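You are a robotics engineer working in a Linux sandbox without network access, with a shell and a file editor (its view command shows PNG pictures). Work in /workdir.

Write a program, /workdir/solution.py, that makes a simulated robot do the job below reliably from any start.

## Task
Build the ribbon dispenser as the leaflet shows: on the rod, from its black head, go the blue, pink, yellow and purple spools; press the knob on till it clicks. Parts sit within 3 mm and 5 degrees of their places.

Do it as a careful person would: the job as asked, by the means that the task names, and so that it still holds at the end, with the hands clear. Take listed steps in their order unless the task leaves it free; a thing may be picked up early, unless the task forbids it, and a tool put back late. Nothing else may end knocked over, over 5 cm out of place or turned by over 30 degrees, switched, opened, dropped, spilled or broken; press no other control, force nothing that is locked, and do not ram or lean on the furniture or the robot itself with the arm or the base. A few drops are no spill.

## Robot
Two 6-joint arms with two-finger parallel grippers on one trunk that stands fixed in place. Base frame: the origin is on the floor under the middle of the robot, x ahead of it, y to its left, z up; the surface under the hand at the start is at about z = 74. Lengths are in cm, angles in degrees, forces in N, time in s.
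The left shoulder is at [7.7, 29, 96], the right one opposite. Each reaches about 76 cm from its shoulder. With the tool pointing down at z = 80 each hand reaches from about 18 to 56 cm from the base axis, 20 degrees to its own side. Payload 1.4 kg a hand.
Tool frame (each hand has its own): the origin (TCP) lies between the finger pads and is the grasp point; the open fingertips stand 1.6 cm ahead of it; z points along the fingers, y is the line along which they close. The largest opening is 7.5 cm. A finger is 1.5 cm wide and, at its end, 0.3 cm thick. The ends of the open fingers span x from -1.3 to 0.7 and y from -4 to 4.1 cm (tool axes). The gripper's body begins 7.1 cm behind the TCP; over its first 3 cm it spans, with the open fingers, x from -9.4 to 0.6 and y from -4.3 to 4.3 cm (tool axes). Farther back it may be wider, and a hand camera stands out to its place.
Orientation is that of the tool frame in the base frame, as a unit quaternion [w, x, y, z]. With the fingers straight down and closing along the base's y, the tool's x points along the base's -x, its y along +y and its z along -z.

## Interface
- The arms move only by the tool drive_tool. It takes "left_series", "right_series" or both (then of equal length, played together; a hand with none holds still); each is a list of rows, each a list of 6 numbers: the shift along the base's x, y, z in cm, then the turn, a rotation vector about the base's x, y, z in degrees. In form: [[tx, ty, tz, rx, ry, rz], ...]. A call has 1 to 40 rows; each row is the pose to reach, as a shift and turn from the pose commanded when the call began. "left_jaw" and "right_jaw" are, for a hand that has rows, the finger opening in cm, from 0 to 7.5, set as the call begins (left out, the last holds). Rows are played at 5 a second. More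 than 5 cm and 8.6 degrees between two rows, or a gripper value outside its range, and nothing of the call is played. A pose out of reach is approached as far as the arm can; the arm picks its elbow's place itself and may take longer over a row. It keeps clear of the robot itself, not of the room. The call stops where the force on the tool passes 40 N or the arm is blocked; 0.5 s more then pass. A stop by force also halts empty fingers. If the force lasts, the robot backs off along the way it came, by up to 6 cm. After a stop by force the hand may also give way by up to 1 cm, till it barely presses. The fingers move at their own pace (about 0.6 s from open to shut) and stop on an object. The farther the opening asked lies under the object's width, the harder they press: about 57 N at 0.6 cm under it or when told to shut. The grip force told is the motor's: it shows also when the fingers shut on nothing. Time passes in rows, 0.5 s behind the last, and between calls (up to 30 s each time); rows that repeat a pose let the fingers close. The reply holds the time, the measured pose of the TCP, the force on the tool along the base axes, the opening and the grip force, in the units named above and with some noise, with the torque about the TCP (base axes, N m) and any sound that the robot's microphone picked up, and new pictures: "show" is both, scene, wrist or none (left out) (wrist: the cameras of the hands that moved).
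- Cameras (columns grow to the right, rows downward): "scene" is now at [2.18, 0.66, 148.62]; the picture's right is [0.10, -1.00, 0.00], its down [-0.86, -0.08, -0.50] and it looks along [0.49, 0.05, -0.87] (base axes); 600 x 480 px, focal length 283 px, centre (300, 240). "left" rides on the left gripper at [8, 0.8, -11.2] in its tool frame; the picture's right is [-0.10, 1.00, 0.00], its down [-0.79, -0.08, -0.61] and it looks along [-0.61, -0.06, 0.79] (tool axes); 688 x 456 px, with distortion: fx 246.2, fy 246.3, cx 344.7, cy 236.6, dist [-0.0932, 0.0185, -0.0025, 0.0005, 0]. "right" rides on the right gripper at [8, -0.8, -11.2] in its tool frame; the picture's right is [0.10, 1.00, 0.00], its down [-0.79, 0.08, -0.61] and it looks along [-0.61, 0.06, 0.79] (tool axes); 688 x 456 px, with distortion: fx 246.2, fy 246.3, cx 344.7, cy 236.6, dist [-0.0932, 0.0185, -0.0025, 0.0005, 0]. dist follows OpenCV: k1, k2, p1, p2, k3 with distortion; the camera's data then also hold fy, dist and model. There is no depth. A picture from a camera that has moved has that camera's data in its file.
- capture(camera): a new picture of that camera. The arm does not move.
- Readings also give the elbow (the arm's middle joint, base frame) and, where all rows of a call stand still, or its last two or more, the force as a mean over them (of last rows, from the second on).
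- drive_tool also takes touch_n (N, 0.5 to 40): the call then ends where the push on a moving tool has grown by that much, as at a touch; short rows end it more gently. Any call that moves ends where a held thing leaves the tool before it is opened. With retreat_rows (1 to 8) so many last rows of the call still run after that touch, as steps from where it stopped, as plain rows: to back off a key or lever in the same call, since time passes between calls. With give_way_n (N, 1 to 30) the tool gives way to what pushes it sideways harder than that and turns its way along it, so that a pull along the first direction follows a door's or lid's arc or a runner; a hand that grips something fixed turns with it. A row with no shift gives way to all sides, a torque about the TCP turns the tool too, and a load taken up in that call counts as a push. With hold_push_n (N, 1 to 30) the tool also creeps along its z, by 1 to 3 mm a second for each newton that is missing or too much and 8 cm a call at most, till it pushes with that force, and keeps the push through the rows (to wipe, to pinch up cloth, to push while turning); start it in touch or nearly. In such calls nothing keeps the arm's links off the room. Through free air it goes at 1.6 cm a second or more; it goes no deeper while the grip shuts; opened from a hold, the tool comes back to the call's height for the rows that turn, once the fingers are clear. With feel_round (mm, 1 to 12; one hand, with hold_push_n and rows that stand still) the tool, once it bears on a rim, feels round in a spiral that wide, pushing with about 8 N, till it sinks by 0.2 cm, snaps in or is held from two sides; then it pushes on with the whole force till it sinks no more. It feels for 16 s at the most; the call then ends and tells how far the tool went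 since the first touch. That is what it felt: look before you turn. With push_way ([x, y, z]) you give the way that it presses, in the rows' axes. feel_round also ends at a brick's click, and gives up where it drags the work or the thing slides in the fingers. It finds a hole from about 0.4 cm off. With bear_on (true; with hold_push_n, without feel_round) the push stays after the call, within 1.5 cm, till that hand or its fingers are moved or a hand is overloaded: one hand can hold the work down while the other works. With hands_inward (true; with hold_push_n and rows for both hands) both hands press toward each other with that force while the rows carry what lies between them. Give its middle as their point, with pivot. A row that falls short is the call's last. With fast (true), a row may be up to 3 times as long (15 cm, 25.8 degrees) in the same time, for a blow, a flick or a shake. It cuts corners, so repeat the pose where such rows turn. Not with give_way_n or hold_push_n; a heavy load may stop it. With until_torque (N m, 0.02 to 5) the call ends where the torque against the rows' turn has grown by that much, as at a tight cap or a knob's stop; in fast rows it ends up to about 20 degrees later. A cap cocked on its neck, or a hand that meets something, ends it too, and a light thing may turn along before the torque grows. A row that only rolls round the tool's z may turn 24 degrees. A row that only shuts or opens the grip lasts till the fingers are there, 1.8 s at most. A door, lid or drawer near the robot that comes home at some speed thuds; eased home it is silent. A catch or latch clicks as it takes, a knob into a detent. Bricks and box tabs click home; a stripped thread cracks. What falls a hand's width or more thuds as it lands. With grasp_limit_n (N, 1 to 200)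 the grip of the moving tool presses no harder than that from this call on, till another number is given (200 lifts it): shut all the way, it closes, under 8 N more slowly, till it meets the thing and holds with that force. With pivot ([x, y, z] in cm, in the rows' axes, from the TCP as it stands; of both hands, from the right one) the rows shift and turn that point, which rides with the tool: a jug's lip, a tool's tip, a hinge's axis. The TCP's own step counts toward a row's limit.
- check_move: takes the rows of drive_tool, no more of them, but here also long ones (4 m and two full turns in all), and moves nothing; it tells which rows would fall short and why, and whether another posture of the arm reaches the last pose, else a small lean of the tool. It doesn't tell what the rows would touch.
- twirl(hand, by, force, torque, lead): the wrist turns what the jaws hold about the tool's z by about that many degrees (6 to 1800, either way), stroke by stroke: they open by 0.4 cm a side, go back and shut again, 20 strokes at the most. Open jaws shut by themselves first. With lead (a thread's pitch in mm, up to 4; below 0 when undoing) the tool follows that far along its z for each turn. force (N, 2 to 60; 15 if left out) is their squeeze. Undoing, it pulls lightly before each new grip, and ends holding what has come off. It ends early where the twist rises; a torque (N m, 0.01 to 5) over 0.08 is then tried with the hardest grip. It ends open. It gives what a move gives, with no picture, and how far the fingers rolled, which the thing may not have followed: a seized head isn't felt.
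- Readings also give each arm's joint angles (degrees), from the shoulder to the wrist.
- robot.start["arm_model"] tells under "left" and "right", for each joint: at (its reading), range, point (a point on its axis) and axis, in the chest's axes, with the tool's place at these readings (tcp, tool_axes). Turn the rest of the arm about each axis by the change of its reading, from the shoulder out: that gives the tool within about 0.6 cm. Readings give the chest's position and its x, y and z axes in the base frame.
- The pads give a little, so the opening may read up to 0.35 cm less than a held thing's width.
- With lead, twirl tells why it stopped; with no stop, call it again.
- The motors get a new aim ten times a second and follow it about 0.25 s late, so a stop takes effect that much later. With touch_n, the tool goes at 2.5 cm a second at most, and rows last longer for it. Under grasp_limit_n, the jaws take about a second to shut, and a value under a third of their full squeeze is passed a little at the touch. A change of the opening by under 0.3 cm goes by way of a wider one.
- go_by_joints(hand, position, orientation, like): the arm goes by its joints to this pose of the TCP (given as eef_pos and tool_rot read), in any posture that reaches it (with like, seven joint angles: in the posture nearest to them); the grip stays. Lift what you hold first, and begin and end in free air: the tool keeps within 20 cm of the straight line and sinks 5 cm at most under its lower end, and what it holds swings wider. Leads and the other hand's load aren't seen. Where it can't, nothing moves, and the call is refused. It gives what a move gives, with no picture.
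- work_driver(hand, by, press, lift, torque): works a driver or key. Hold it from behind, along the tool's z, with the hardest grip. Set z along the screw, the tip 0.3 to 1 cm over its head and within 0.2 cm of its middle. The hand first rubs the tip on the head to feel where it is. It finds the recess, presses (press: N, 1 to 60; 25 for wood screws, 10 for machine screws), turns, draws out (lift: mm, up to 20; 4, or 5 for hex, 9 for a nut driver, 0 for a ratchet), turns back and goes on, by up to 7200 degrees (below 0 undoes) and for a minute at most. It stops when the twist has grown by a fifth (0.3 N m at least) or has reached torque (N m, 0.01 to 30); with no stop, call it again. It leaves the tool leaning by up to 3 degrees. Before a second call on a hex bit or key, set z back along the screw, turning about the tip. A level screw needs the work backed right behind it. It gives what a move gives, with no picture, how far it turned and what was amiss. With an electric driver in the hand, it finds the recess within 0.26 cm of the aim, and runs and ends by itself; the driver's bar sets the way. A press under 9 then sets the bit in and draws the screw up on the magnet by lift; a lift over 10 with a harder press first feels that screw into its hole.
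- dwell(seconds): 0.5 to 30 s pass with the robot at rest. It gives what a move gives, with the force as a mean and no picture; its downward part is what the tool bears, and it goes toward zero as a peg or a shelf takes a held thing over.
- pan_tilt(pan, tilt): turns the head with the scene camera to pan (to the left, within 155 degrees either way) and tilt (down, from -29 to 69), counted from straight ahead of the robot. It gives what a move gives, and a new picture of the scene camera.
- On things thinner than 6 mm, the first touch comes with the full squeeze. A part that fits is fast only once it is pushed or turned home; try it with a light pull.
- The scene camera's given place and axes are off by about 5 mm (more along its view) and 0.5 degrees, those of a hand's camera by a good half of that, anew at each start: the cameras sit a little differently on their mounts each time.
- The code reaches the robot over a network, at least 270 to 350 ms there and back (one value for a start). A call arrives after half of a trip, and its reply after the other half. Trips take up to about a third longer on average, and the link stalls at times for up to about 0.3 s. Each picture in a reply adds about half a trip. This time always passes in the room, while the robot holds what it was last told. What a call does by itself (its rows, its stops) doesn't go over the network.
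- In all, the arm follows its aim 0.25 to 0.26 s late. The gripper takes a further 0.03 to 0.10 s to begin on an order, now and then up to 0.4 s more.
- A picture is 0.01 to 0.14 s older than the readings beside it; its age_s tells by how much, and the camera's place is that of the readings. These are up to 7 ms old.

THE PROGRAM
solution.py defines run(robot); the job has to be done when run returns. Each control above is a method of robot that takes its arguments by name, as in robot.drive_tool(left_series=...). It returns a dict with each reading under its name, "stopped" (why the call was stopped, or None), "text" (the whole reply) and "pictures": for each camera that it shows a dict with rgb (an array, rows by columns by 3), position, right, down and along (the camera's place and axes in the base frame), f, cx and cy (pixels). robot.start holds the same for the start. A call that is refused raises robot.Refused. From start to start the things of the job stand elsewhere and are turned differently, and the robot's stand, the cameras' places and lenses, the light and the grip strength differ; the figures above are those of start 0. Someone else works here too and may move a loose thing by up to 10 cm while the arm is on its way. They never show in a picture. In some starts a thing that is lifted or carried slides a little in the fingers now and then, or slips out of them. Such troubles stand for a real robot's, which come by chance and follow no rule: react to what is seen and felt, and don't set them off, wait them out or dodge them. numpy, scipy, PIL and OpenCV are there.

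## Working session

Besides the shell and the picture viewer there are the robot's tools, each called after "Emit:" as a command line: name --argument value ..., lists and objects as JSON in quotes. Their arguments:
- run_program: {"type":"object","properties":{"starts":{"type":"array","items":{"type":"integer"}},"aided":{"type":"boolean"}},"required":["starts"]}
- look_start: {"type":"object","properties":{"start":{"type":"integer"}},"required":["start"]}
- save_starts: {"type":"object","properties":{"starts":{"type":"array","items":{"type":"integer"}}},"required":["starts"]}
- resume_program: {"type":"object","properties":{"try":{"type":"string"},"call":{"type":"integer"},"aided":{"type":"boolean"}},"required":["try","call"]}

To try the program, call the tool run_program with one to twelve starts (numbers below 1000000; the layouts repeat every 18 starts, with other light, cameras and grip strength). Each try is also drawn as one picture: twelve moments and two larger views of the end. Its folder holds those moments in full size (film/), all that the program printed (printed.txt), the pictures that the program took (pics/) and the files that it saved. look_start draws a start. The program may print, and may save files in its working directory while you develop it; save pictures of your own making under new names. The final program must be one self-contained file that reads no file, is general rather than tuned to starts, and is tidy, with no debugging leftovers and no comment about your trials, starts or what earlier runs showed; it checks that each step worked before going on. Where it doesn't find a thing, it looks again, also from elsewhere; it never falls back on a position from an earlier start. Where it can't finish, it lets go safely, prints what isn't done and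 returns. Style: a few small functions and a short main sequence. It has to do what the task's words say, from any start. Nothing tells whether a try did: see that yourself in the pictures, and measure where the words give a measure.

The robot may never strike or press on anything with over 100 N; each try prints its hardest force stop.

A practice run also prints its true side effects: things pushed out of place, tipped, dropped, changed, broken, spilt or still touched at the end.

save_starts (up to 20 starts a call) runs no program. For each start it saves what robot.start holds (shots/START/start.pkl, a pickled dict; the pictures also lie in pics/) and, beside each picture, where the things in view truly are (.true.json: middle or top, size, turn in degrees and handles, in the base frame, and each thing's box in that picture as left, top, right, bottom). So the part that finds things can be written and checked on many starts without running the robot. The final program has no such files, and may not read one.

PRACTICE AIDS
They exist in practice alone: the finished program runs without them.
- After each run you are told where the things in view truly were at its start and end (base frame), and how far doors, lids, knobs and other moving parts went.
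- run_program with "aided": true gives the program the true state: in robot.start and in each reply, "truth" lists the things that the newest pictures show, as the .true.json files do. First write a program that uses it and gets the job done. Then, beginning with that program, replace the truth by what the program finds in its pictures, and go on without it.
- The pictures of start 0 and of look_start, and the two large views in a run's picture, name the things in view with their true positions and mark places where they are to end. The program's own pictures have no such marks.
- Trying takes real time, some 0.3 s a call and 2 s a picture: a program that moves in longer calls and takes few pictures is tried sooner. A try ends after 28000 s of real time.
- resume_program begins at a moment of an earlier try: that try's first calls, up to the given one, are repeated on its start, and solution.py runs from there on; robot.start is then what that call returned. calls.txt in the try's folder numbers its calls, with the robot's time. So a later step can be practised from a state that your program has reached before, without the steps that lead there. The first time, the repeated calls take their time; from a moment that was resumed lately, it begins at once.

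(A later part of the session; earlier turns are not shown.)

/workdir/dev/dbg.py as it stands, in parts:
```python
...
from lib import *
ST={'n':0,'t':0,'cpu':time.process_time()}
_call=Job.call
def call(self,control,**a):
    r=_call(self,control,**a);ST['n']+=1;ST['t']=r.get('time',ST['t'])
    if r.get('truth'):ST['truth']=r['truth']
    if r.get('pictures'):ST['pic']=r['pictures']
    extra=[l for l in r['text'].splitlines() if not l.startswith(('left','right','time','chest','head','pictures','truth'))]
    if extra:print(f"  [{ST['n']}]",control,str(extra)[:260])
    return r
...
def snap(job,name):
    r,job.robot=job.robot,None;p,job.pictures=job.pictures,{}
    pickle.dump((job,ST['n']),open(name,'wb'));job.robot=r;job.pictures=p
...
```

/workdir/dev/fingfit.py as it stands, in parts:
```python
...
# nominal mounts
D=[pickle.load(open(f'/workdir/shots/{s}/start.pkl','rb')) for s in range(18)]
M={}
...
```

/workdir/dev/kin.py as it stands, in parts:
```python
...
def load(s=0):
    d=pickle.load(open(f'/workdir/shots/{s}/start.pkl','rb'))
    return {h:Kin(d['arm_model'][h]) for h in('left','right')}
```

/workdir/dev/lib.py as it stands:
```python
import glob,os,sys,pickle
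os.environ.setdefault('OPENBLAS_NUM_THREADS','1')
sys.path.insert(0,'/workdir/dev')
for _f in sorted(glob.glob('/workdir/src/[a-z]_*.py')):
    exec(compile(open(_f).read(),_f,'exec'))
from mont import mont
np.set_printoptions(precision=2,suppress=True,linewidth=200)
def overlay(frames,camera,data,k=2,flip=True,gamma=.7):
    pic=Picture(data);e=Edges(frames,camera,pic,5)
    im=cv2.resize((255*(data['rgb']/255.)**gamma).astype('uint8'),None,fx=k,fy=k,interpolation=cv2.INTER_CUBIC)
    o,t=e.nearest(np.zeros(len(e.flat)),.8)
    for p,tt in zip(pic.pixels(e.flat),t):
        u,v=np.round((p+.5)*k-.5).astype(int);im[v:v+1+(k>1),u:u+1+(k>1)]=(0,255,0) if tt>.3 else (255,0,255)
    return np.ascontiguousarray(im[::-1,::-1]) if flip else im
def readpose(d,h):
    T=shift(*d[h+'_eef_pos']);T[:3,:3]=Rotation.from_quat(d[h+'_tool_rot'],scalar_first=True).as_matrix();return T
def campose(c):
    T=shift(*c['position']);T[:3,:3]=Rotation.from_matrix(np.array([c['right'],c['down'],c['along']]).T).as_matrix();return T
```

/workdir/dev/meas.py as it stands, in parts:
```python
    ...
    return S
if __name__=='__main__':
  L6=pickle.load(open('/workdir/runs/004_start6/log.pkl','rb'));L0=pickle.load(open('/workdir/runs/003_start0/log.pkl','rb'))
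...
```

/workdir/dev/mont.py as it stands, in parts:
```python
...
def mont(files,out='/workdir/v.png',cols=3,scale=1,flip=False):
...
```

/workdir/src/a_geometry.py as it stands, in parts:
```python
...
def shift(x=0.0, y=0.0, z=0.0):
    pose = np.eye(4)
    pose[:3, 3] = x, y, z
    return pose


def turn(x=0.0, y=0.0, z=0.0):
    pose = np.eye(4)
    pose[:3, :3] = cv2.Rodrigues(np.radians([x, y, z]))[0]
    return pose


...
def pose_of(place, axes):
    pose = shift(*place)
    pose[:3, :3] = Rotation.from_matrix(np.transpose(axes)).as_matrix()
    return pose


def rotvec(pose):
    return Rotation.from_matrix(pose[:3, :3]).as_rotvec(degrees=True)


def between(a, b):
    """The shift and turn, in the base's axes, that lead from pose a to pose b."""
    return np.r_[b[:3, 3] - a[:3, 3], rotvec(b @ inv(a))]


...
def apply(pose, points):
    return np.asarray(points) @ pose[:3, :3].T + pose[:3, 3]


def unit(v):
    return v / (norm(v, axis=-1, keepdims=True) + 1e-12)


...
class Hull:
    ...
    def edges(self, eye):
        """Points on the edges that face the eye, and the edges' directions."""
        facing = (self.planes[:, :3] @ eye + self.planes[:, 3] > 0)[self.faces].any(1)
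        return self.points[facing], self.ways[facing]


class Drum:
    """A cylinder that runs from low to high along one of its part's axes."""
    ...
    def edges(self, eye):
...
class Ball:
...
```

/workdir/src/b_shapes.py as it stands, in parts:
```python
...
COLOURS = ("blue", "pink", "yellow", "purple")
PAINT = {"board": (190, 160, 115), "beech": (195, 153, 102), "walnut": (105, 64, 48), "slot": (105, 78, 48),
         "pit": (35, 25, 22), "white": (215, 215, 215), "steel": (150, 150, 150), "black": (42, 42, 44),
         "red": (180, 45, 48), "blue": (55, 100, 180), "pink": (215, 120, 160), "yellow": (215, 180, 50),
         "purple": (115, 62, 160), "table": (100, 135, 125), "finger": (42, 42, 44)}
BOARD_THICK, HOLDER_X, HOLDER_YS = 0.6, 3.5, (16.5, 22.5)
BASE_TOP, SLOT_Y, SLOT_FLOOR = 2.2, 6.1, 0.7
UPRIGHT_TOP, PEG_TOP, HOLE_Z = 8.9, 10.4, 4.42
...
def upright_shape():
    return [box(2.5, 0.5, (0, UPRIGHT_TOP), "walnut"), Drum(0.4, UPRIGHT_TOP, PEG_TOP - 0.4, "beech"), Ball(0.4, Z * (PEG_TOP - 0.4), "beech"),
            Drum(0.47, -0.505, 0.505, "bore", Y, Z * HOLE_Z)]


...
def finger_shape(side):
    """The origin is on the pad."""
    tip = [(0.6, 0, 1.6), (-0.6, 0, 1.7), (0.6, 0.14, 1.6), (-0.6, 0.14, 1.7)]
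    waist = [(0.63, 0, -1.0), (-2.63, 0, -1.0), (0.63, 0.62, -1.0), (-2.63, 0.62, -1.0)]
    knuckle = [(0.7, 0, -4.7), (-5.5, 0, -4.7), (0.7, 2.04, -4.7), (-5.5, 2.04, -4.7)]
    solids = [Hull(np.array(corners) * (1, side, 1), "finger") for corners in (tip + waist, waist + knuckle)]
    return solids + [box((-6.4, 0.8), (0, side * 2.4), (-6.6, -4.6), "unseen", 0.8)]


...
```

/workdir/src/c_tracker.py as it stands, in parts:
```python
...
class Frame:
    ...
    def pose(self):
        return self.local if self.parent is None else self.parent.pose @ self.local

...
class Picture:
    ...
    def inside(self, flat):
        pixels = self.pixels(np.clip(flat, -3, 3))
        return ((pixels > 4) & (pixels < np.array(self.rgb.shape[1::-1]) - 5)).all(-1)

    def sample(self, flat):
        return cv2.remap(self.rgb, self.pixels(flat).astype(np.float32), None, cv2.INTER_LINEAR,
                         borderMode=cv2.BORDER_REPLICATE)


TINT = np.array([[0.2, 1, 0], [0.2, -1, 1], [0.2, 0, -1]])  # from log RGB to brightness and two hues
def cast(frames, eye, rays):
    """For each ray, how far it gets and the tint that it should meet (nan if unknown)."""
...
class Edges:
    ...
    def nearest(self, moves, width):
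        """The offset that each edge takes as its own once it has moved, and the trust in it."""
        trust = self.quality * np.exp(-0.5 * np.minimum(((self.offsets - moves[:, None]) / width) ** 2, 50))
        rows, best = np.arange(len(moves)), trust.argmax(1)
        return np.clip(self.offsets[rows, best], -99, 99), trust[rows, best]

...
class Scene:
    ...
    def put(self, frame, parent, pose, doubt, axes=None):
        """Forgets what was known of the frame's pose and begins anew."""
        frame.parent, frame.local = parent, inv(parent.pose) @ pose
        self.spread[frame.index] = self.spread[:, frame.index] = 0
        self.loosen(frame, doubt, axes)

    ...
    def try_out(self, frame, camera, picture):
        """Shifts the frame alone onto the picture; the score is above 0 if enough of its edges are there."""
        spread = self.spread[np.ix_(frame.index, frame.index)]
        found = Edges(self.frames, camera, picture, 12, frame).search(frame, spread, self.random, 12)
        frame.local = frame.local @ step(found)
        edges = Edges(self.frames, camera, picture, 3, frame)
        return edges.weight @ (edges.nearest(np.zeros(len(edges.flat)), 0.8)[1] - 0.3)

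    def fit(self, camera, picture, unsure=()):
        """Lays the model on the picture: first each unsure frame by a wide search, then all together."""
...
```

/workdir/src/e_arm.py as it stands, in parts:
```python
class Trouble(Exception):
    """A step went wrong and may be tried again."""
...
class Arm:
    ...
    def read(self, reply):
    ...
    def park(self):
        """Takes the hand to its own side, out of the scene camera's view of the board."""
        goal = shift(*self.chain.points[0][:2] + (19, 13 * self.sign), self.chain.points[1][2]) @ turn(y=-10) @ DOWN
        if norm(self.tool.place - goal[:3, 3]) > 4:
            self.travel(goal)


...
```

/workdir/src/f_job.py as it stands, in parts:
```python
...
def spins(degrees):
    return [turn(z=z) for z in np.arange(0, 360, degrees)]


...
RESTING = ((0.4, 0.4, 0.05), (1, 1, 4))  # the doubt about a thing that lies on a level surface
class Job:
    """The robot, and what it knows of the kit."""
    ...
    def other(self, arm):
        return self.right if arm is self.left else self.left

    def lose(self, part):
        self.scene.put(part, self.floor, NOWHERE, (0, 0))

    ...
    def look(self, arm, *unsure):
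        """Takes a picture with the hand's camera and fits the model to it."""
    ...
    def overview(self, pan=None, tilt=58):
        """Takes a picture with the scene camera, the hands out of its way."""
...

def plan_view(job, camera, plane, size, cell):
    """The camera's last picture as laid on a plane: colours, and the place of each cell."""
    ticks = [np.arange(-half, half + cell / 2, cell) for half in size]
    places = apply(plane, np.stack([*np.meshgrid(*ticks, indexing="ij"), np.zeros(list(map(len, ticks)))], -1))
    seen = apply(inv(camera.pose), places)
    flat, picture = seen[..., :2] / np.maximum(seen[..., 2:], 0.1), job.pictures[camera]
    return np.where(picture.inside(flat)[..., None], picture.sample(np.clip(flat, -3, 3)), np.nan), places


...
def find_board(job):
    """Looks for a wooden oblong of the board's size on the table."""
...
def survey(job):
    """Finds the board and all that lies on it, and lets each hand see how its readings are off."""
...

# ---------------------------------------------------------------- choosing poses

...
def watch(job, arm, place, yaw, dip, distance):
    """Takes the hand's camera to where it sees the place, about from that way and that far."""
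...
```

View /workdir/v.png

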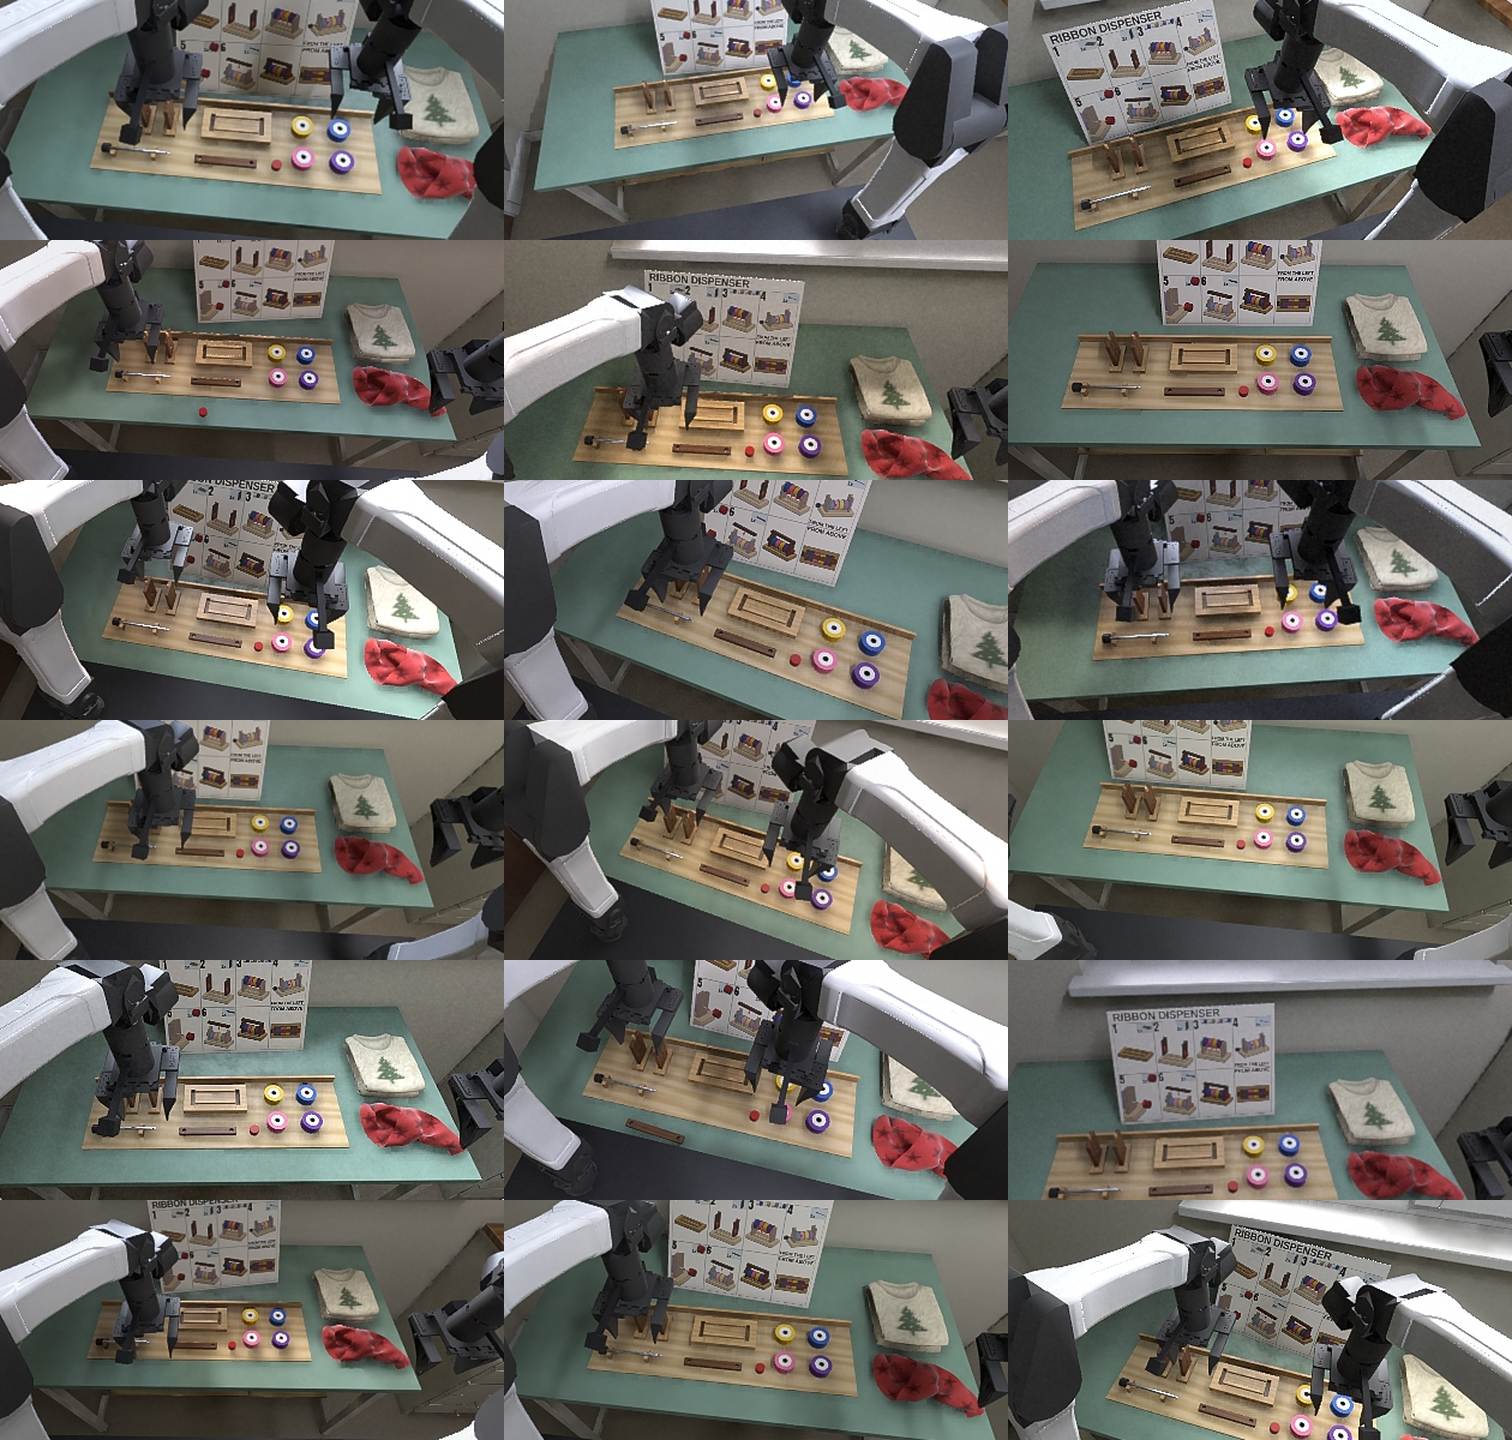

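```bash
cd /workdir; cat >> dev/dbg.py <<'E'
class Fake:
    def __init__(s,start):s.start=start
    def pan_tilt(s,**k):return s.start
def nominal(job,s=0):
    B=job.board.pose
    P=[shift(3.5,0,0),shift(3.5,16.5,.2),shift(3.5,22.5,.2),shift(4.5,-25,1.3),shift(-4,-16,1.3),shift(4.5,-16,1.3),shift(-4,-25,1.3),shift(-5.8,29.5,2)@turn(90),shift(-6,-10,.9),shift(-6,2,.6)]
    if s%18==3:P[8]=shift(-15.4,5,.3)
    if s%18==13:P[9]=shift(-15.2,12.6,0)@turn(z=-4)
    return P
def load_look(run,n,job=None,after=True):
    job=job or pickle.load(open(f'/workdir/runs/{run}/survey.pkl','rb'))[0]
    st,aft,side,u,pic,truth=pickle.load(open(f'/workdir/runs/{run}/l{n:04d}.pkl','rb'))
    for f,(p,l) in zip(job.scene.frames,aft if after else st[0]):f.parent,f.local=(None if p is None else job.scene.frames[p]),l
    job.scene.spread=st[1].astype(float);arm=job.left if side=='left' else job.right
    job.pictures[arm.camera]=Picture(pic)
    return job,arm,pic,[job.scene.frames[k] for k in u],truth
E
cat > /tmp/b.py <<'E'
import sys; sys.path.insert(0,'/workdir/dev')
from dbg import *
Arm.park=lambda s:None
res={}
def meas(job,cam,tag):
    colours,places=plan_view(job,cam,job.board.pose@shift(-4,0,1),(20,38),.2)
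    ok=~np.isnan(colours[...,0]);colours,places=colours[ok],places[ok]
    d,t=cast(job.scene.frames,cam.place,places-cam.place)
    seen=np.log(colours+2)@TINT
    def sel(p):return norm(t[:,1:]-(np.log(PAINT[p])@TINT)[1:],axis=1)<1e-4
    cb=np.median((seen-t)[sel('board')],0);res.setdefault((tag,'cast'),[]).append(cb)
    for p in ('beech','walnut','white','red',*COLOURS,'steel'):
        m=sel(p)
        if m.sum()>60:res.setdefault((tag,p),[]).append(np.r_[np.median((seen-t)[m],0)-cb,np.diff(np.percentile((seen-t)[m],[25,75],axis=0),axis=0)[0]*.74])
    m=(np.abs(apply(inv(job.board.pose),places)[:,0]+14)<1.5)
    if m.sum()>60:res.setdefault((tag,'table'),[]).append(np.median(seen[m],0)-cb-np.log(PAINT['table'])@TINT)
for s in range(18):
    job=Job(Fake(pickle.load(open(f'/workdir/shots/{s}/start.pkl','rb'))))
    try:find_board(job)
    except Trouble:print(s,'noboard');continue
    for f,p in zip([job.base]+job.parts,nominal(job,s)):job.scene.put(f,job.board,job.board.pose@p,(.1,1))
    job.scene.fit(job.camera,job.pictures[job.camera]);meas(job,job.camera,'scene')
for run in ('006_start0','006_start1'):
    for n in (5,7,10,12):
        job,arm,pic,u,_=load_look(run,n)
        for f,p in zip([job.base]+job.parts,nominal(job)):job.scene.put(f,job.board,job.board.pose@p,(.1,1))
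        meas(job,arm.camera,'wrist')
for k in sorted(res,key=lambda k:k[::-1]):print(k,len(res[k]),np.median(res[k],0),np.std(res[k],0)[:3])
E
python /tmp/b.py
```

```text
2 noboard
4 noboard
9 noboard
('scene', 'beech') 15 [ 0.02 -0.02 -0.03  0.14  0.05  0.09] [0.05 0.02 0.05]
('wrist', 'beech') 8 [-0.1   0.01  0.02  0.19  0.07  0.12] [0.05 0.01 0.03]
('scene', 'blue') 14 [0.15 0.47 0.29 0.12 0.12 0.15] [0.05 0.04 0.05]
('wrist', 'blue') 6 [0.2  0.46 0.31 0.2  0.08 0.09] [0.15 0.07 0.09]
('scene', 'cast') 15 [-0.08 -0.04 -0.12] [0.07 0.02 0.03]
('wrist', 'cast') 8 [-0.04 -0.08 -0.15] [0.03 0.01 0.02]
('scene', 'pink') 15 [ 0.08 -0.12  0.24  0.08  0.09  0.07] [0.11 0.08 0.03]
('wrist', 'pink') 8 [-0.05  0.07  0.26  0.14  0.11  0.1 ] [0.11 0.05 0.11]
('scene', 'purple') 15 [ 0.11 -0.28  0.59  0.11  0.09  0.21] [0.07 0.04 0.08]
('wrist', 'purple') 6 [ 0.14 -0.19  0.52  0.11  0.07  0.14] [0.14 0.05 0.14]
('scene', 'red') 15 [ 0.27 -0.57  0.28  0.1   0.28  0.12] [0.06 0.13 0.05]
('wrist', 'red') 8 [ 0.09 -0.35  0.3   0.14  0.35  0.21] [0.07 0.11 0.08]
('scene', 'steel') 15 [0.05 0.09 0.1  0.09 0.05 0.1 ] [0.05 0.01 0.03]
('wrist', 'steel') 8 [0.05 0.07 0.12 0.13 0.04 0.06] [0.03 0.01 0.03]
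('scene', 'table') 15 [0.11 0.15 0.1 ] [0.05 0.01 0.02]
('wrist', 'table') 8 [0.12 0.15 0.11] [0.03 0.01 0.01]
('scene', 'walnut') 15 [ 0.21 -0.15  0.1   0.13  0.06  0.1 ] [0.05 0.04 0.05]
('wrist', 'walnut') 8 [ 0.17 -0.12  0.11  0.13  0.07  0.09] [0.08 0.05 0.06]
('scene', 'white') 15 [0.05 0.09 0.1  0.09 0.05 0.1 ] [0.05 0.01 0.03]
('wrist', 'white') 8 [0.05 0.07 0.12 0.13 0.04 0.06] [0.03 0.01 0.03]
('scene', 'yellow') 15 [ 0.18  0.01 -0.56  0.14  0.07  0.2 ] [0.08 0.01 0.07]
('wrist', 'yellow') 7 [ 0.06  0.03 -0.27  0.21  0.09  0.37] [0.09 0.05 0.13]
```

```bash
cd /workdir; cat >> /tmp/b.py <<'E'
c=np.mean([np.median(res[t,'cast'],0) for t in ('scene','wrist')],0)
for p in ('board','beech','walnut','white','red',*COLOURS,'table'):
    d=0 if p=='board' else np.mean([np.median(res[t,p],0)[:3] for t in ('scene','wrist')],0)
    print(p,(np.exp((np.log(PAINT[p])@TINT+d+c)@inv(TINT))-2).round().astype(int))
for s in (2,4,9):
    job=Job(Fake(pickle.load(open(f'/workdir/shots/{s}/start.pkl','rb'))));job.lose=lambda f:print(f.place,rotvec(f.pose),f.match,f.shown)
    try:find_board(job)
    except Trouble:pass
    res[s]=overlay(job.scene.frames,job.camera,job.robot.start['pictures']['scene'],2,False)[200:700,200:1100]
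mont([res[s] for s in (2,4,9)],cols=2)
E
python /tmp/b.py | tail -22
```

```text
board [156 139 114]
beech [149 124  95]
walnut [111  82  63]
white [211 207 211]
red [162  67  61]
blue [ 91 110 169]
pink [193 117 139]
yellow [191 167  79]
purple [119  86 147]
table [113 140 133]
[  0.25 -80.24  74.6 ] [-0.    0.   -0.41] 0.05959606390661623 93.34607395195277
[  0.48 -80.33  74.6 ] [0.   0.   0.15] 0.05899473608707637 93.44498018000706
[ -1.25 -84.94  74.6 ] [0.   0.   0.44] 0.1436401562465873 89.7117723565062
[  0.34 -80.22  74.6 ] [ 0.    0.   -0.52] 0.054675278832344146 93.163534345118
[ 98.41 -71.13  74.6 ] [0.   0.   3.13] 0.1619465734686788 123.91013703815207
[ 98.46 -71.26  74.6 ] [0.  0.  3.2] 0.161646697539314 123.55536698869403
[ 98.46 -71.26  74.6 ] [0.   0.   3.22] 0.1622220627078123 123.54467767744708
[ 98.44 -71.23  74.6 ] [0.   0.   3.25] 0.16223785773782984 123.52231136819225
[105.45 -68.85  74.6 ] [ 0.    0.   12.33] 0.08818530841239863 109.09737624275247
[105.61 -68.75  74.6 ] [-0.    0.   12.57] 0.08696079833147956 108.94080471129328
[105.48 -68.98  74.6 ] [-0.   -0.   12.08] 0.087129861927177 108.99747946351786
[105.71 -68.68  74.6 ] [-0.   -0.   13.07] 0.08379406316433076 108.57169828305352
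```

View /workdir/v.png

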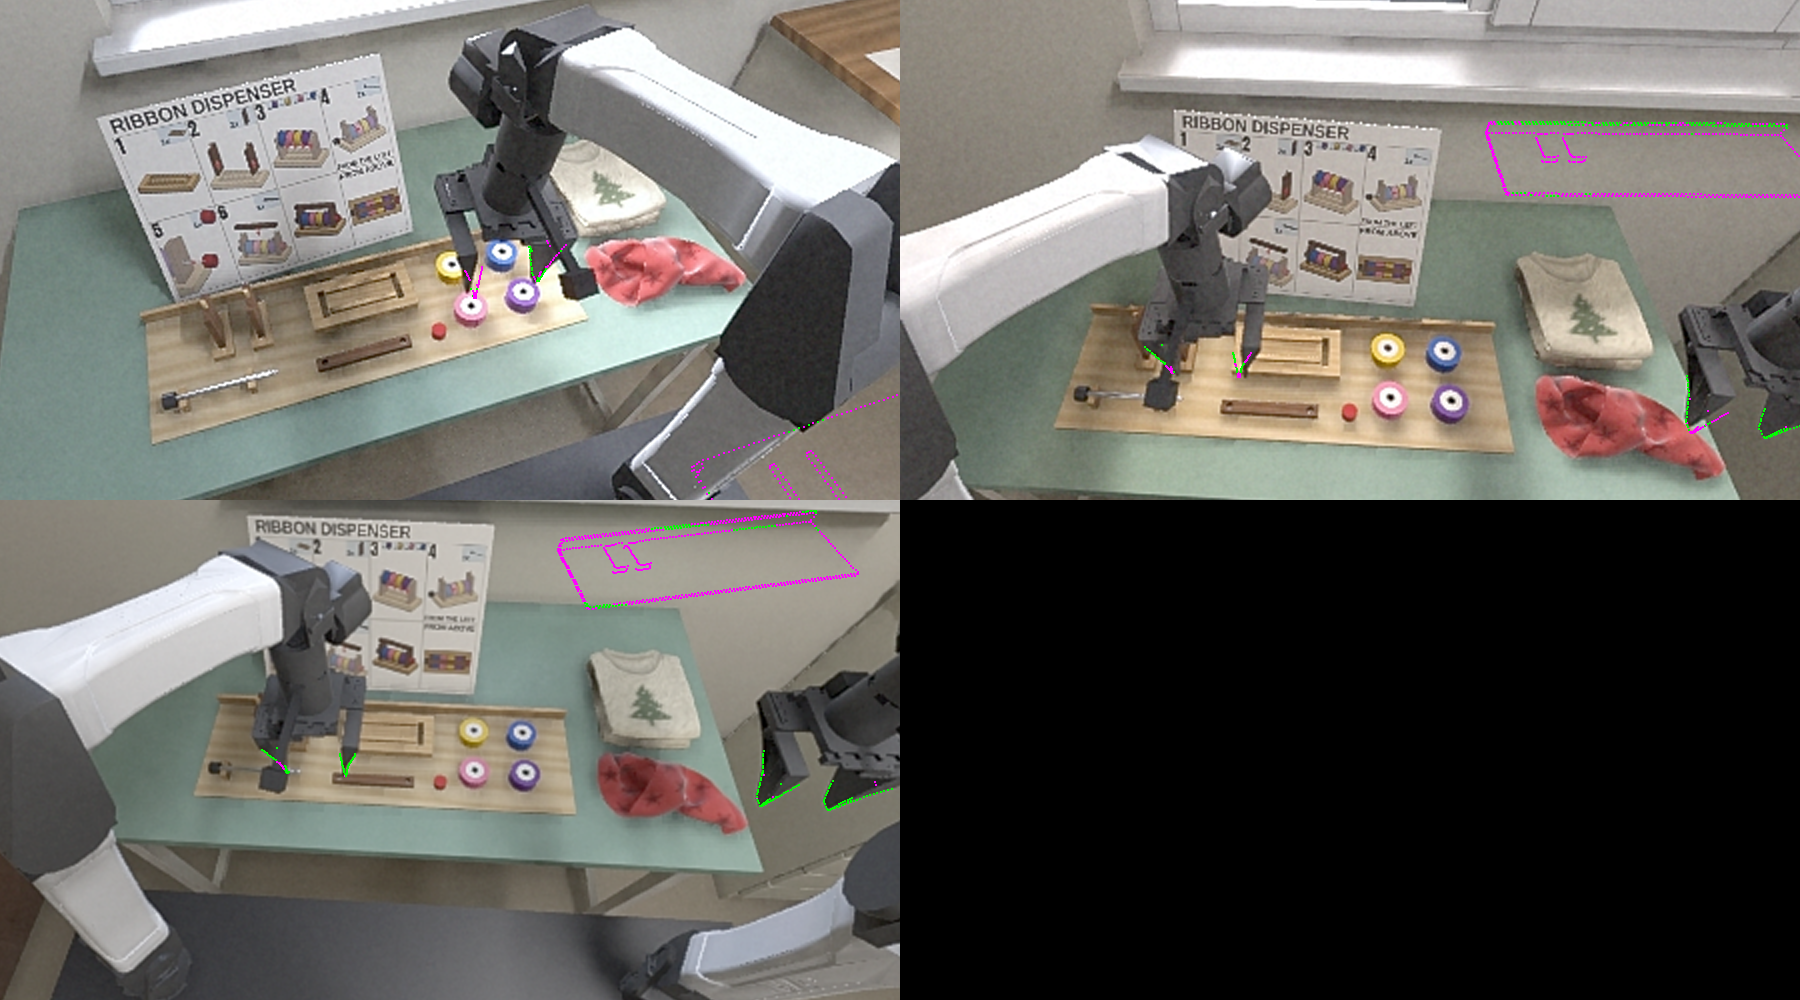

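```bash
cd /workdir; cat > /tmp/c.py <<'E'
import sys; sys.path.insert(0,'/workdir/dev')
from dbg import *
import json
for s in range(18):
    st=pickle.load(open(f'/workdir/shots/{s}/start.pkl','rb'));d=st['pictures']['scene'];P=Picture(d);C=inv(campose(d))
    tr=json.load(open(f'/workdir/shots/{s}/pics/000_scene.true.json'));tr=tr if isinstance(tr,list) else tr['things']
    b=[t for t in tr if 'board' in t['name']][0];c=np.array(b.get('centre',b.get('middle')))
    def col(x,y,z):
        p=apply(C,[[c[0]+x+i,c[1]+y+j,z] for i in (-.3,0,.3) for j in (-.3,0,.3)]);return P.sample((p[:,:2]/p[:,2:])[None])[0].mean(0).astype(int)
    print(s,col(-2.5,0,74.6),col(-8,-20,74.6),col(-14,-10,74),col(-6,0,75.8),col(-6,-10,76.4))
E
python /tmp/c.py
```

```text
0 [163 148 121] [208 192 166] [116 147 143] [98 75 61] [146  67  72]
1 [123 111  96] [250 231 204] [152 184 181] [119 102  95] [173 109 110]
2 [111  98  78] [229 204 171] [133 162 157] [88 63 49] [173  56  55]
3 [122 101  82] [173 153 133] [110 133 131] [102  68  52] [161 136 107]
4 [152 127  94] [222 188 146] [145 166 147] [115  75  49] [190  52  48]Traceback (most recent call last):
  File "/tmp/c.py", line 7, in <module>
    b=[t for t in tr if 'board' in t['name']][0];c=np.array(b.get('centre',b.get('middle')))
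      ~~~~~~~~~~~~~~~~~~~~~~~~~~~~~~~~~~~~~~~^^^
IndexError: list index out of range
```

```bash
cd /workdir; python - <<'E'
import re
p='src/b_shapes.py';s=open(p).read()
i=s.index('PAINT = {');j=s.index('BOARD_THICK,')
s=s[:i]+'''PAINT = {"board": (165, 147, 120), "beech": (155, 129, 99), "walnut": (105, 75, 58), "slot": (95, 75, 52),
         "pit": (35, 28, 26), "white": (215, 212, 212), "steel": (150, 150, 150), "black": (42, 42, 44),
         "red": (162, 60, 58), "blue": (85, 110, 172), "pink": (197, 118, 143), "yellow": (195, 170, 76),
         "purple": (120, 84, 150), "table": (117, 145, 138)}
'''+s[j:]
s=s.replace('(1, side, 1), "finger")','(1, side, 1), "black")')
s=s.replace('''    return [box(2.5, 0.5, (0, UPRIGHT_TOP), "walnut"), Drum(0.4, UPRIGHT_TOP, PEG_TOP - 0.4, "beech"), Ball(0.4, Z * (PEG_TOP - 0.4), "beech"),
            Drum(0.47''','''    return [box(2.5, 0.5, (0, UPRIGHT_TOP), "walnut"), Drum(0.4, UPRIGHT_TOP, PEG_TOP - 0.4, "beech"),
            Ball(0.4, Z * (PEG_TOP - 0.4), "beech"), Drum(0.47''')
open(p,'w').write(s)

s=open('src/f_job.py').read()
i=s.index('def plan_view');j=s.index('# ---------------------------------------------------------------- choosing poses')
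open('src/f_job.py','w').write(s[:i].rstrip()+'\n')
open('src/h_choose.py','w').write(s[j:])
open('src/g_find.py','w').write('''# ---------------------------------------------------------------- finding things

def plan_view(job, camera, plane, size, cell):
    """The camera's last picture as laid on a plane: the tint and the place of each cell."""
    ticks = [np.arange(-half, half + cell / 2, cell) for half in size]
    places = apply(plane, np.stack([*np.meshgrid(*ticks, indexing="ij"), np.zeros(list(map(len, ticks)))], -1))
    seen = apply(inv(camera.pose), places)
    flat, picture = seen[..., :2] / np.maximum(seen[..., 2:], 0.1), job.pictures[camera]
    tints = np.log(picture.sample(np.clip(flat, -3, 3)) + 2) @ TINT
    return np.where(picture.inside(flat)[..., None], tints, np.nan), places


def tint_of(paint):
    return np.log(PAINT[paint]) @ TINT


def likeness(tints, wanted):
    """How much the tints look like the wanted ones, from 0 to 1."""
    off, leeway = tints - wanted, 0.06 + 0.3 * norm(wanted[..., 1:], axis=-1)
    return np.nan_to_num(np.exp(-0.5 * (off[..., 0] / 0.22) ** 2 - 0.5 * (norm(off[..., 1:], axis=-1) / leeway) ** 2))


def find_board(job):
    """Looks for a wooden oblong of the board's size with the table round it."""
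    for pan, tilt in ((0, 58), (25, 55), (-25, 55), (0, 42)):
        job.overview(pan, tilt)
        guesses = []
        for yaw in range(-45, 46, 3):
            tints, places = plan_view(job, job.camera, shift(45, 0, TABLE + BOARD_THICK) @ turn(z=yaw), (45, 80), 0.5)
            warmth = np.nan_to_num(np.clip(tints[..., 1], -0.25, 0.15)).astype(np.float32)
            inner, outer = (cv2.blur(warmth, (137 + rim, 43 + rim)) for rim in (0, 12))
            score = inner - outer
            guesses.append((score.max(), shift(*places.reshape(-1, 3)[score.argmax()]) @ turn(z=yaw)))
        job.scene.put(job.board, job.floor, max(guesses, key=lambda g: g[0])[1], ((1.5, 1.5, 0), (0, 0, 3)))
        job.scene.fit(job.camera, job.pictures[job.camera], [job.board, job.camera])
        if job.board.match > 0.4:
            return
        job.lose(job.board)
    raise Trouble("the board was not found")


def base_guesses(job, camera):
    """Places on the board with two dark slots, as far apart as the base's."""
    slots = np.zeros((2, 27, 81), np.float32)
    for slot, column in zip(slots, (9, 71)):
        slot[:, column - 8:column + 9], slot[:, column - 2:column + 3] = 1 / 12, -1 / 5
    guesses = []
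    for yaw in range(-88, 90, 4):
        tints, places = plan_view(job, camera, job.board.pose @ shift(z=BASE_TOP) @ turn(z=yaw), (32, 32), 0.2)
        light = np.nan_to_num(tints[..., 0], nan=3).astype(np.float32)
        score = np.minimum(*(cv2.filter2D(light, -1, slot) for slot in slots))
        score *= cv2.blur(likeness(tints, tint_of("beech")), (85, 43)) ** 2
        guesses.append((score.max(), pose_of(places.reshape(-1, 3)[score.argmax()] - BASE_TOP * Z,
                                             (job.board.pose @ turn(z=yaw))[:3, :3].T)))
    return [pose for _, pose in sorted(guesses, key=lambda g: -g[0])[:4]]


def rested(job, part, pose):
    """The pose raised or lowered till the part rests on what is under it."""
    points = apply(pose, part.skin)
    above = points.mean(0) + 1000 * Z
    far = cast([job.around, job.board, job.base], above, points - above)[0]
    return shift(z=((far - 1) * (points[:, 2] - above[2])).max(initial=-5)) @ pose


class Search:
    """A search for one part among the colours, on and round the board, that the other things do not explain."""

    def __init__(self, job, camera, part):
        self.job, self.part, self.eye = job, part, camera.place
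        tints, places = plan_view(job, camera, job.board.pose @ shift(-5, 0, 1), (25, 46), 0.25)
        self.rays = (places - self.eye).reshape(-1, 3)
        self.depth, expected = cast([f for f in job.scene.frames if f is not part], self.eye, self.rays)
        off = (tints.reshape(-1, 3) - expected)[norm(expected - tint_of("board"), axis=1) < 0.05]
        self.tints = tints.reshape(-1, 3) - np.nanmedian(np.vstack([off, np.zeros(3)]), 0)
        self.explained = likeness(self.tints, np.where(np.isnan(expected), tint_of("table"), expected))
        paint = part.shape[0].paint
        rivals = [likeness(self.tints, tint_of(other)) for other in PAINT if other not in (paint, "pit", "slot")]
        own = likeness(self.tints, tint_of(paint))
        mask = (own > np.max([*rivals, self.explained + 0.1], 0)) & (self.depth > 0.85)
        mask = cv2.morphologyEx(mask.reshape(places.shape[:2]).astype(np.uint8), cv2.MORPH_OPEN, np.ones((3, 3)))
        count, labels = cv2.connectedComponents(cv2.morphologyEx(mask, cv2.MORPH_CLOSE, np.ones((5, 5))))
        patches = sorted((labels.ravel() == k for k in range(1, count)), key=lambda patch: -own[patch].sum())
        self.middles = [np.r_[cv2.minAreaRect(self.rays[patch, :2].astype(np.float32))[0], self.rays[0, 2]]
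                        for patch in patches[:4]]

    def guesses(self):
        """Poses that the part may have, in the board's holders or where its colour shows, each with its odds."""
        job, part = self.job, self.part
        if part in job.uprights:
            taken = [other.place for other in job.uprights if other is not part]
            holders = [job.board.pose @ shift(HOLDER_X, y, 0.2) for y in HOLDER_YS]
            yield from ((1.5, pose) for pose in holders if norm(taken - pose[:3, 3]) > 2)
        if part is job.rod:
            yield 1.5, job.board.pose @ shift(*ROD_REST) @ turn(90)
        middle = part.shape[0].skin.mean(0)
        for ray, rest in itertools.product(self.middles, part.rests):
            for yaw in [np.eye(4)] if len(part.twins) > 4 and abs(rest[2, 2]) > 0.9 else spins(10):
                pose = rested(job, part, shift(*self.eye + ray) @ yaw @ rest @ shift(*-middle))
                along = (apply(pose, middle)[2] - self.eye[2]) / ray[2] - 1
                yield 1 if rest is part.rests[0] else 0.8, shift(*ray[:2] * along) @ pose

    def fill(self, pose):
        """How much better the colours are explained with the part at this pose."""
        self.job.scene.put(self.part, self.job.board, pose, RESTING, shift(*apply(pose, self.part.skin.mean(0))))
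        near = np.flatnonzero(norm(np.cross(unit(self.rays), pose[:3, 3] - self.eye), axis=1)
                              < norm(self.part.skin, axis=1).max())[::2]
        depth, expected = cast([self.part], self.eye, self.rays[near])
        gain = likeness(self.tints[near], expected) - np.maximum(self.explained[near], 0.2)
        return gain[(depth < self.depth[near]) & ~np.isnan(self.tints[near, 0])].sum()


def spot(job, camera, part):
    """Looks for the part in the camera's last picture, and tells whether it is there."""
    scene, picture, before, found = job.scene, job.pictures[camera], (part.parent, part.pose), []
    if part is job.base:
        for pose in base_guesses(job, camera):
            scene.put(part, job.board, pose, RESTING)
            found.append((scene.try_out(part, camera, picture) - 0.35, part.pose))
    else:
        search = Search(job, camera, part)
        for odds, pose in sorted(search.guesses(), key=lambda guess: -guess[0] * search.fill(guess[1]))[:8]:
            search.fill(pose)
            match = scene.try_out(part, camera, picture)
            found.append((odds * max(search.fill(part.pose), 0) * (match - 0.3), part.pose))
    score, pose = max(found, key=lambda f: f[0], default=(0, None))
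    parent, pose = (job.board, pose) if score > 0 else before
    scene.put(part, parent, pose, RESTING, shift(*apply(pose, part.skin.mean(0))))
    return score > 0


def survey(job):
    """Finds the board and all that lies on it, and lets each hand see how its readings are off."""
    find_board(job)
    for thing in [job.base, *job.parts]:
        spot(job, job.camera, thing)
    job.scene.fit(job.camera, job.pictures[job.camera])
    for arm in job.arms:
        for y, yaw in ((20, 0), (8, 50)):
            watch(job, arm, apply(job.board.pose, (0, y * arm.sign, 0)), -yaw * arm.sign, 50, 27)
            job.look(arm)
            job.scene.fit(arm.camera, job.pictures[arm.camera], [job.base, *job.parts])
        arm.park()
''')
p='src/c_tracker.py';s=open(p).read()
s=s.replace('''"""Shifts the frame alone onto the picture; the score is above 0 if enough of its edges are there."""''','''"""Shifts the frame alone onto the picture, and tells what share of its edges is there."""''')
s=s.replace("return edges.weight @ (edges.nearest(np.zeros(len(edges.flat)), 0.8)[1] - 0.3)","return edges.weight @ edges.nearest(np.zeros(len(edges.flat)), 0.8)[1] / (edges.weight.sum() + 1)")
open(p,'w').write(s)
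p='src/b_shapes.py';s=open(p).read()
s=s.replace("BOARD_THICK, HOLDER_X, HOLDER_YS = 0.6, 3.5, (16.5, 22.5)","TABLE, BOARD_THICK = 74.0, 0.6\nHOLDER_X, HOLDER_YS, ROD_REST = 3.5, (16.5, 22.5), (-5.8, 29.5, 2.0)")
open(p,'w').write(s)
E
cat > /tmp/a.py <<'E'
import sys; sys.path.insert(0,'/workdir/dev')
from dbg import *
Arm.park=lambda s:None
def report(job,s):
    P=nominal(job,s);o=[]
    for f,p in zip([job.base]+job.parts,P):
        ps=P[1:3] if f in job.uprights else [p]
        e=min((between(job.board.pose@q@t,f.pose) for q in ps for t in f.twins or [np.eye(4)]),key=lambda e:norm(e[:3])+norm(e[3:])*.05)
        if norm(e[:3])>.5 or norm(e[3:])>8:o.append(f'{f.name} {norm(e[:3]):.1f}/{norm(e[3:]):.0f}')
    return o
if __name__=='__main__':
  for s in map(int,sys.argv[1:]):
    job=Job(Fake(pickle.load(open(f'/workdir/shots/{s}/start.pkl','rb'))))
    t=time.time()
    try:find_board(job)
    except Trouble:print(s,'no board');continue
    m=job.board.match
    for f in [job.base]+job.parts:spot(job,job.camera,f)
    job.scene.fit(job.camera, job.pictures[job.camera])
    print(s,'%.2f %.0fs'%(m,time.time()-t),report(job,s))
E
python /tmp/a.py 0 1 2 3 4 5 6 7 8 & python /tmp/a.py 9 10 11 12 13 14 15 16 17; wait
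```

```text
9 0.67 12s ['base 5.2/87', 'upright 1076.2/0', 'upright 1076.2/0', 'rod 9.2/75', 'knob 1076.3/0', 'handle 1076.0/0']
10 0.67 12s ['base 6.2/88', 'blue spool 1.8/90', 'rod 12.5/70', 'knob 32.9/0', 'handle 3.4/0']
11 0.71 12s ['rod 1078.1/90', 'knob 32.8/0']
12 0.64 12s ['rod 1077.8/90', 'knob 32.8/90', 'handle 1076.0/0']
13 0.69 13s ['upright 1075.9/1', 'blue spool 1.7/90', 'pink spool 29.3/90', 'yellow spool 1076.7/1', 'rod 23.8/160', 'knob 0.4/90']
14 0.69 12s ['rod 1078.2/90', 'knob 32.9/0']
15 0.58 12s ['base 5.3/89', 'upright 1076.4/0', 'upright 1076.4/0', 'knob 32.7/90', 'handle 4.2/90']
16 0.70 12s ['upright 1076.2/0', 'blue spool 1.3/90', 'rod 27.7/4', 'knob 1076.3/0']
17 0.60 12s ['yellow spool 1.4/90', 'rod 15.4/47', 'knob 32.2/90', 'handle 1075.9/0']
0 0.67 13s ['upright 30.0/90', 'rod 74.5/76', 'knob 32.8/0']
1 0.68 12s ['upright 2.9/90', 'upright 1076.2/1', 'blue spool 1077.9/1', 'purple spool 1077.5/1', 'rod 53.5/169', 'knob 33.1/1', 'handle 1076.2/1']
2 0.68 14s ['upright 4.6/120', 'blue spool 2.9/90', 'purple spool 1077.3/0']
3 0.67 13s ['upright 4.5/115', 'upright 1076.1/0', 'blue spool 1.3/90', 'knob 48.2/90', 'handle 0.8/90']
4 0.66 14s ['upright 1076.0/0', 'upright 1076.0/0', 'pink spool 26.6/90', 'knob 32.7/90']
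5 0.70 12s ['upright 4.6/119', 'rod 1078.2/90', 'knob 32.6/90']
6 0.65 12s ['base 1075.4/0', 'blue spool 2.0/90', 'rod 1077.6/90', 'handle 1075.7/0']
7 0.70 12s ['upright 1076.3/0', 'upright 1076.3/0', 'rod 27.7/6', 'knob 33.0/0']
8 0.62 13s ['blue spool 1077.3/0', 'yellow spool 2.2/90', 'knob 32.7/90']
```

```bash
cd /workdir; python - <<'E'
p='dev/dbg.py';s=open(p).read()
s=s.replace("ST={'n':0,","""import builtins
def log_to_file():
    f=open('log.txt','a',buffering=1);real=builtins.print
    def pr(*a,**k):real(*a,**{**k,'file':f})
    lib.print=pr;globals()['print']=pr
    return pr
ST={'n':0,""")
s=s.replace("    if extra:print(","    if extra and control!='capture':print(")
s+='''
_overview=Job.overview
def overview(self,*a,**k):
    _overview(self,*a,**k)
    if not isinstance(self.robot,Fake):pickle.dump(ST['pic']['scene'],open(f"s{ST['n']:04d}.pkl",'wb'))
Job.overview=overview
'''
open(p,'w').write(s)
E
cat > solution.py <<'E'
import sys; sys.path.insert(0,'/workdir/dev')
from dbg import *
def run(robot):
    log_to_file()
    job=Job(robot)
    def fake(job,cam,f):
        job.scene.put(f,job.board,job.board.pose@nominal(job)[([job.base]+job.parts).index(f)],RESTING)
    lib.spot=fake
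    survey(job)
    snap(job,'survey.pkl')
E
```

```text
(no output)
```

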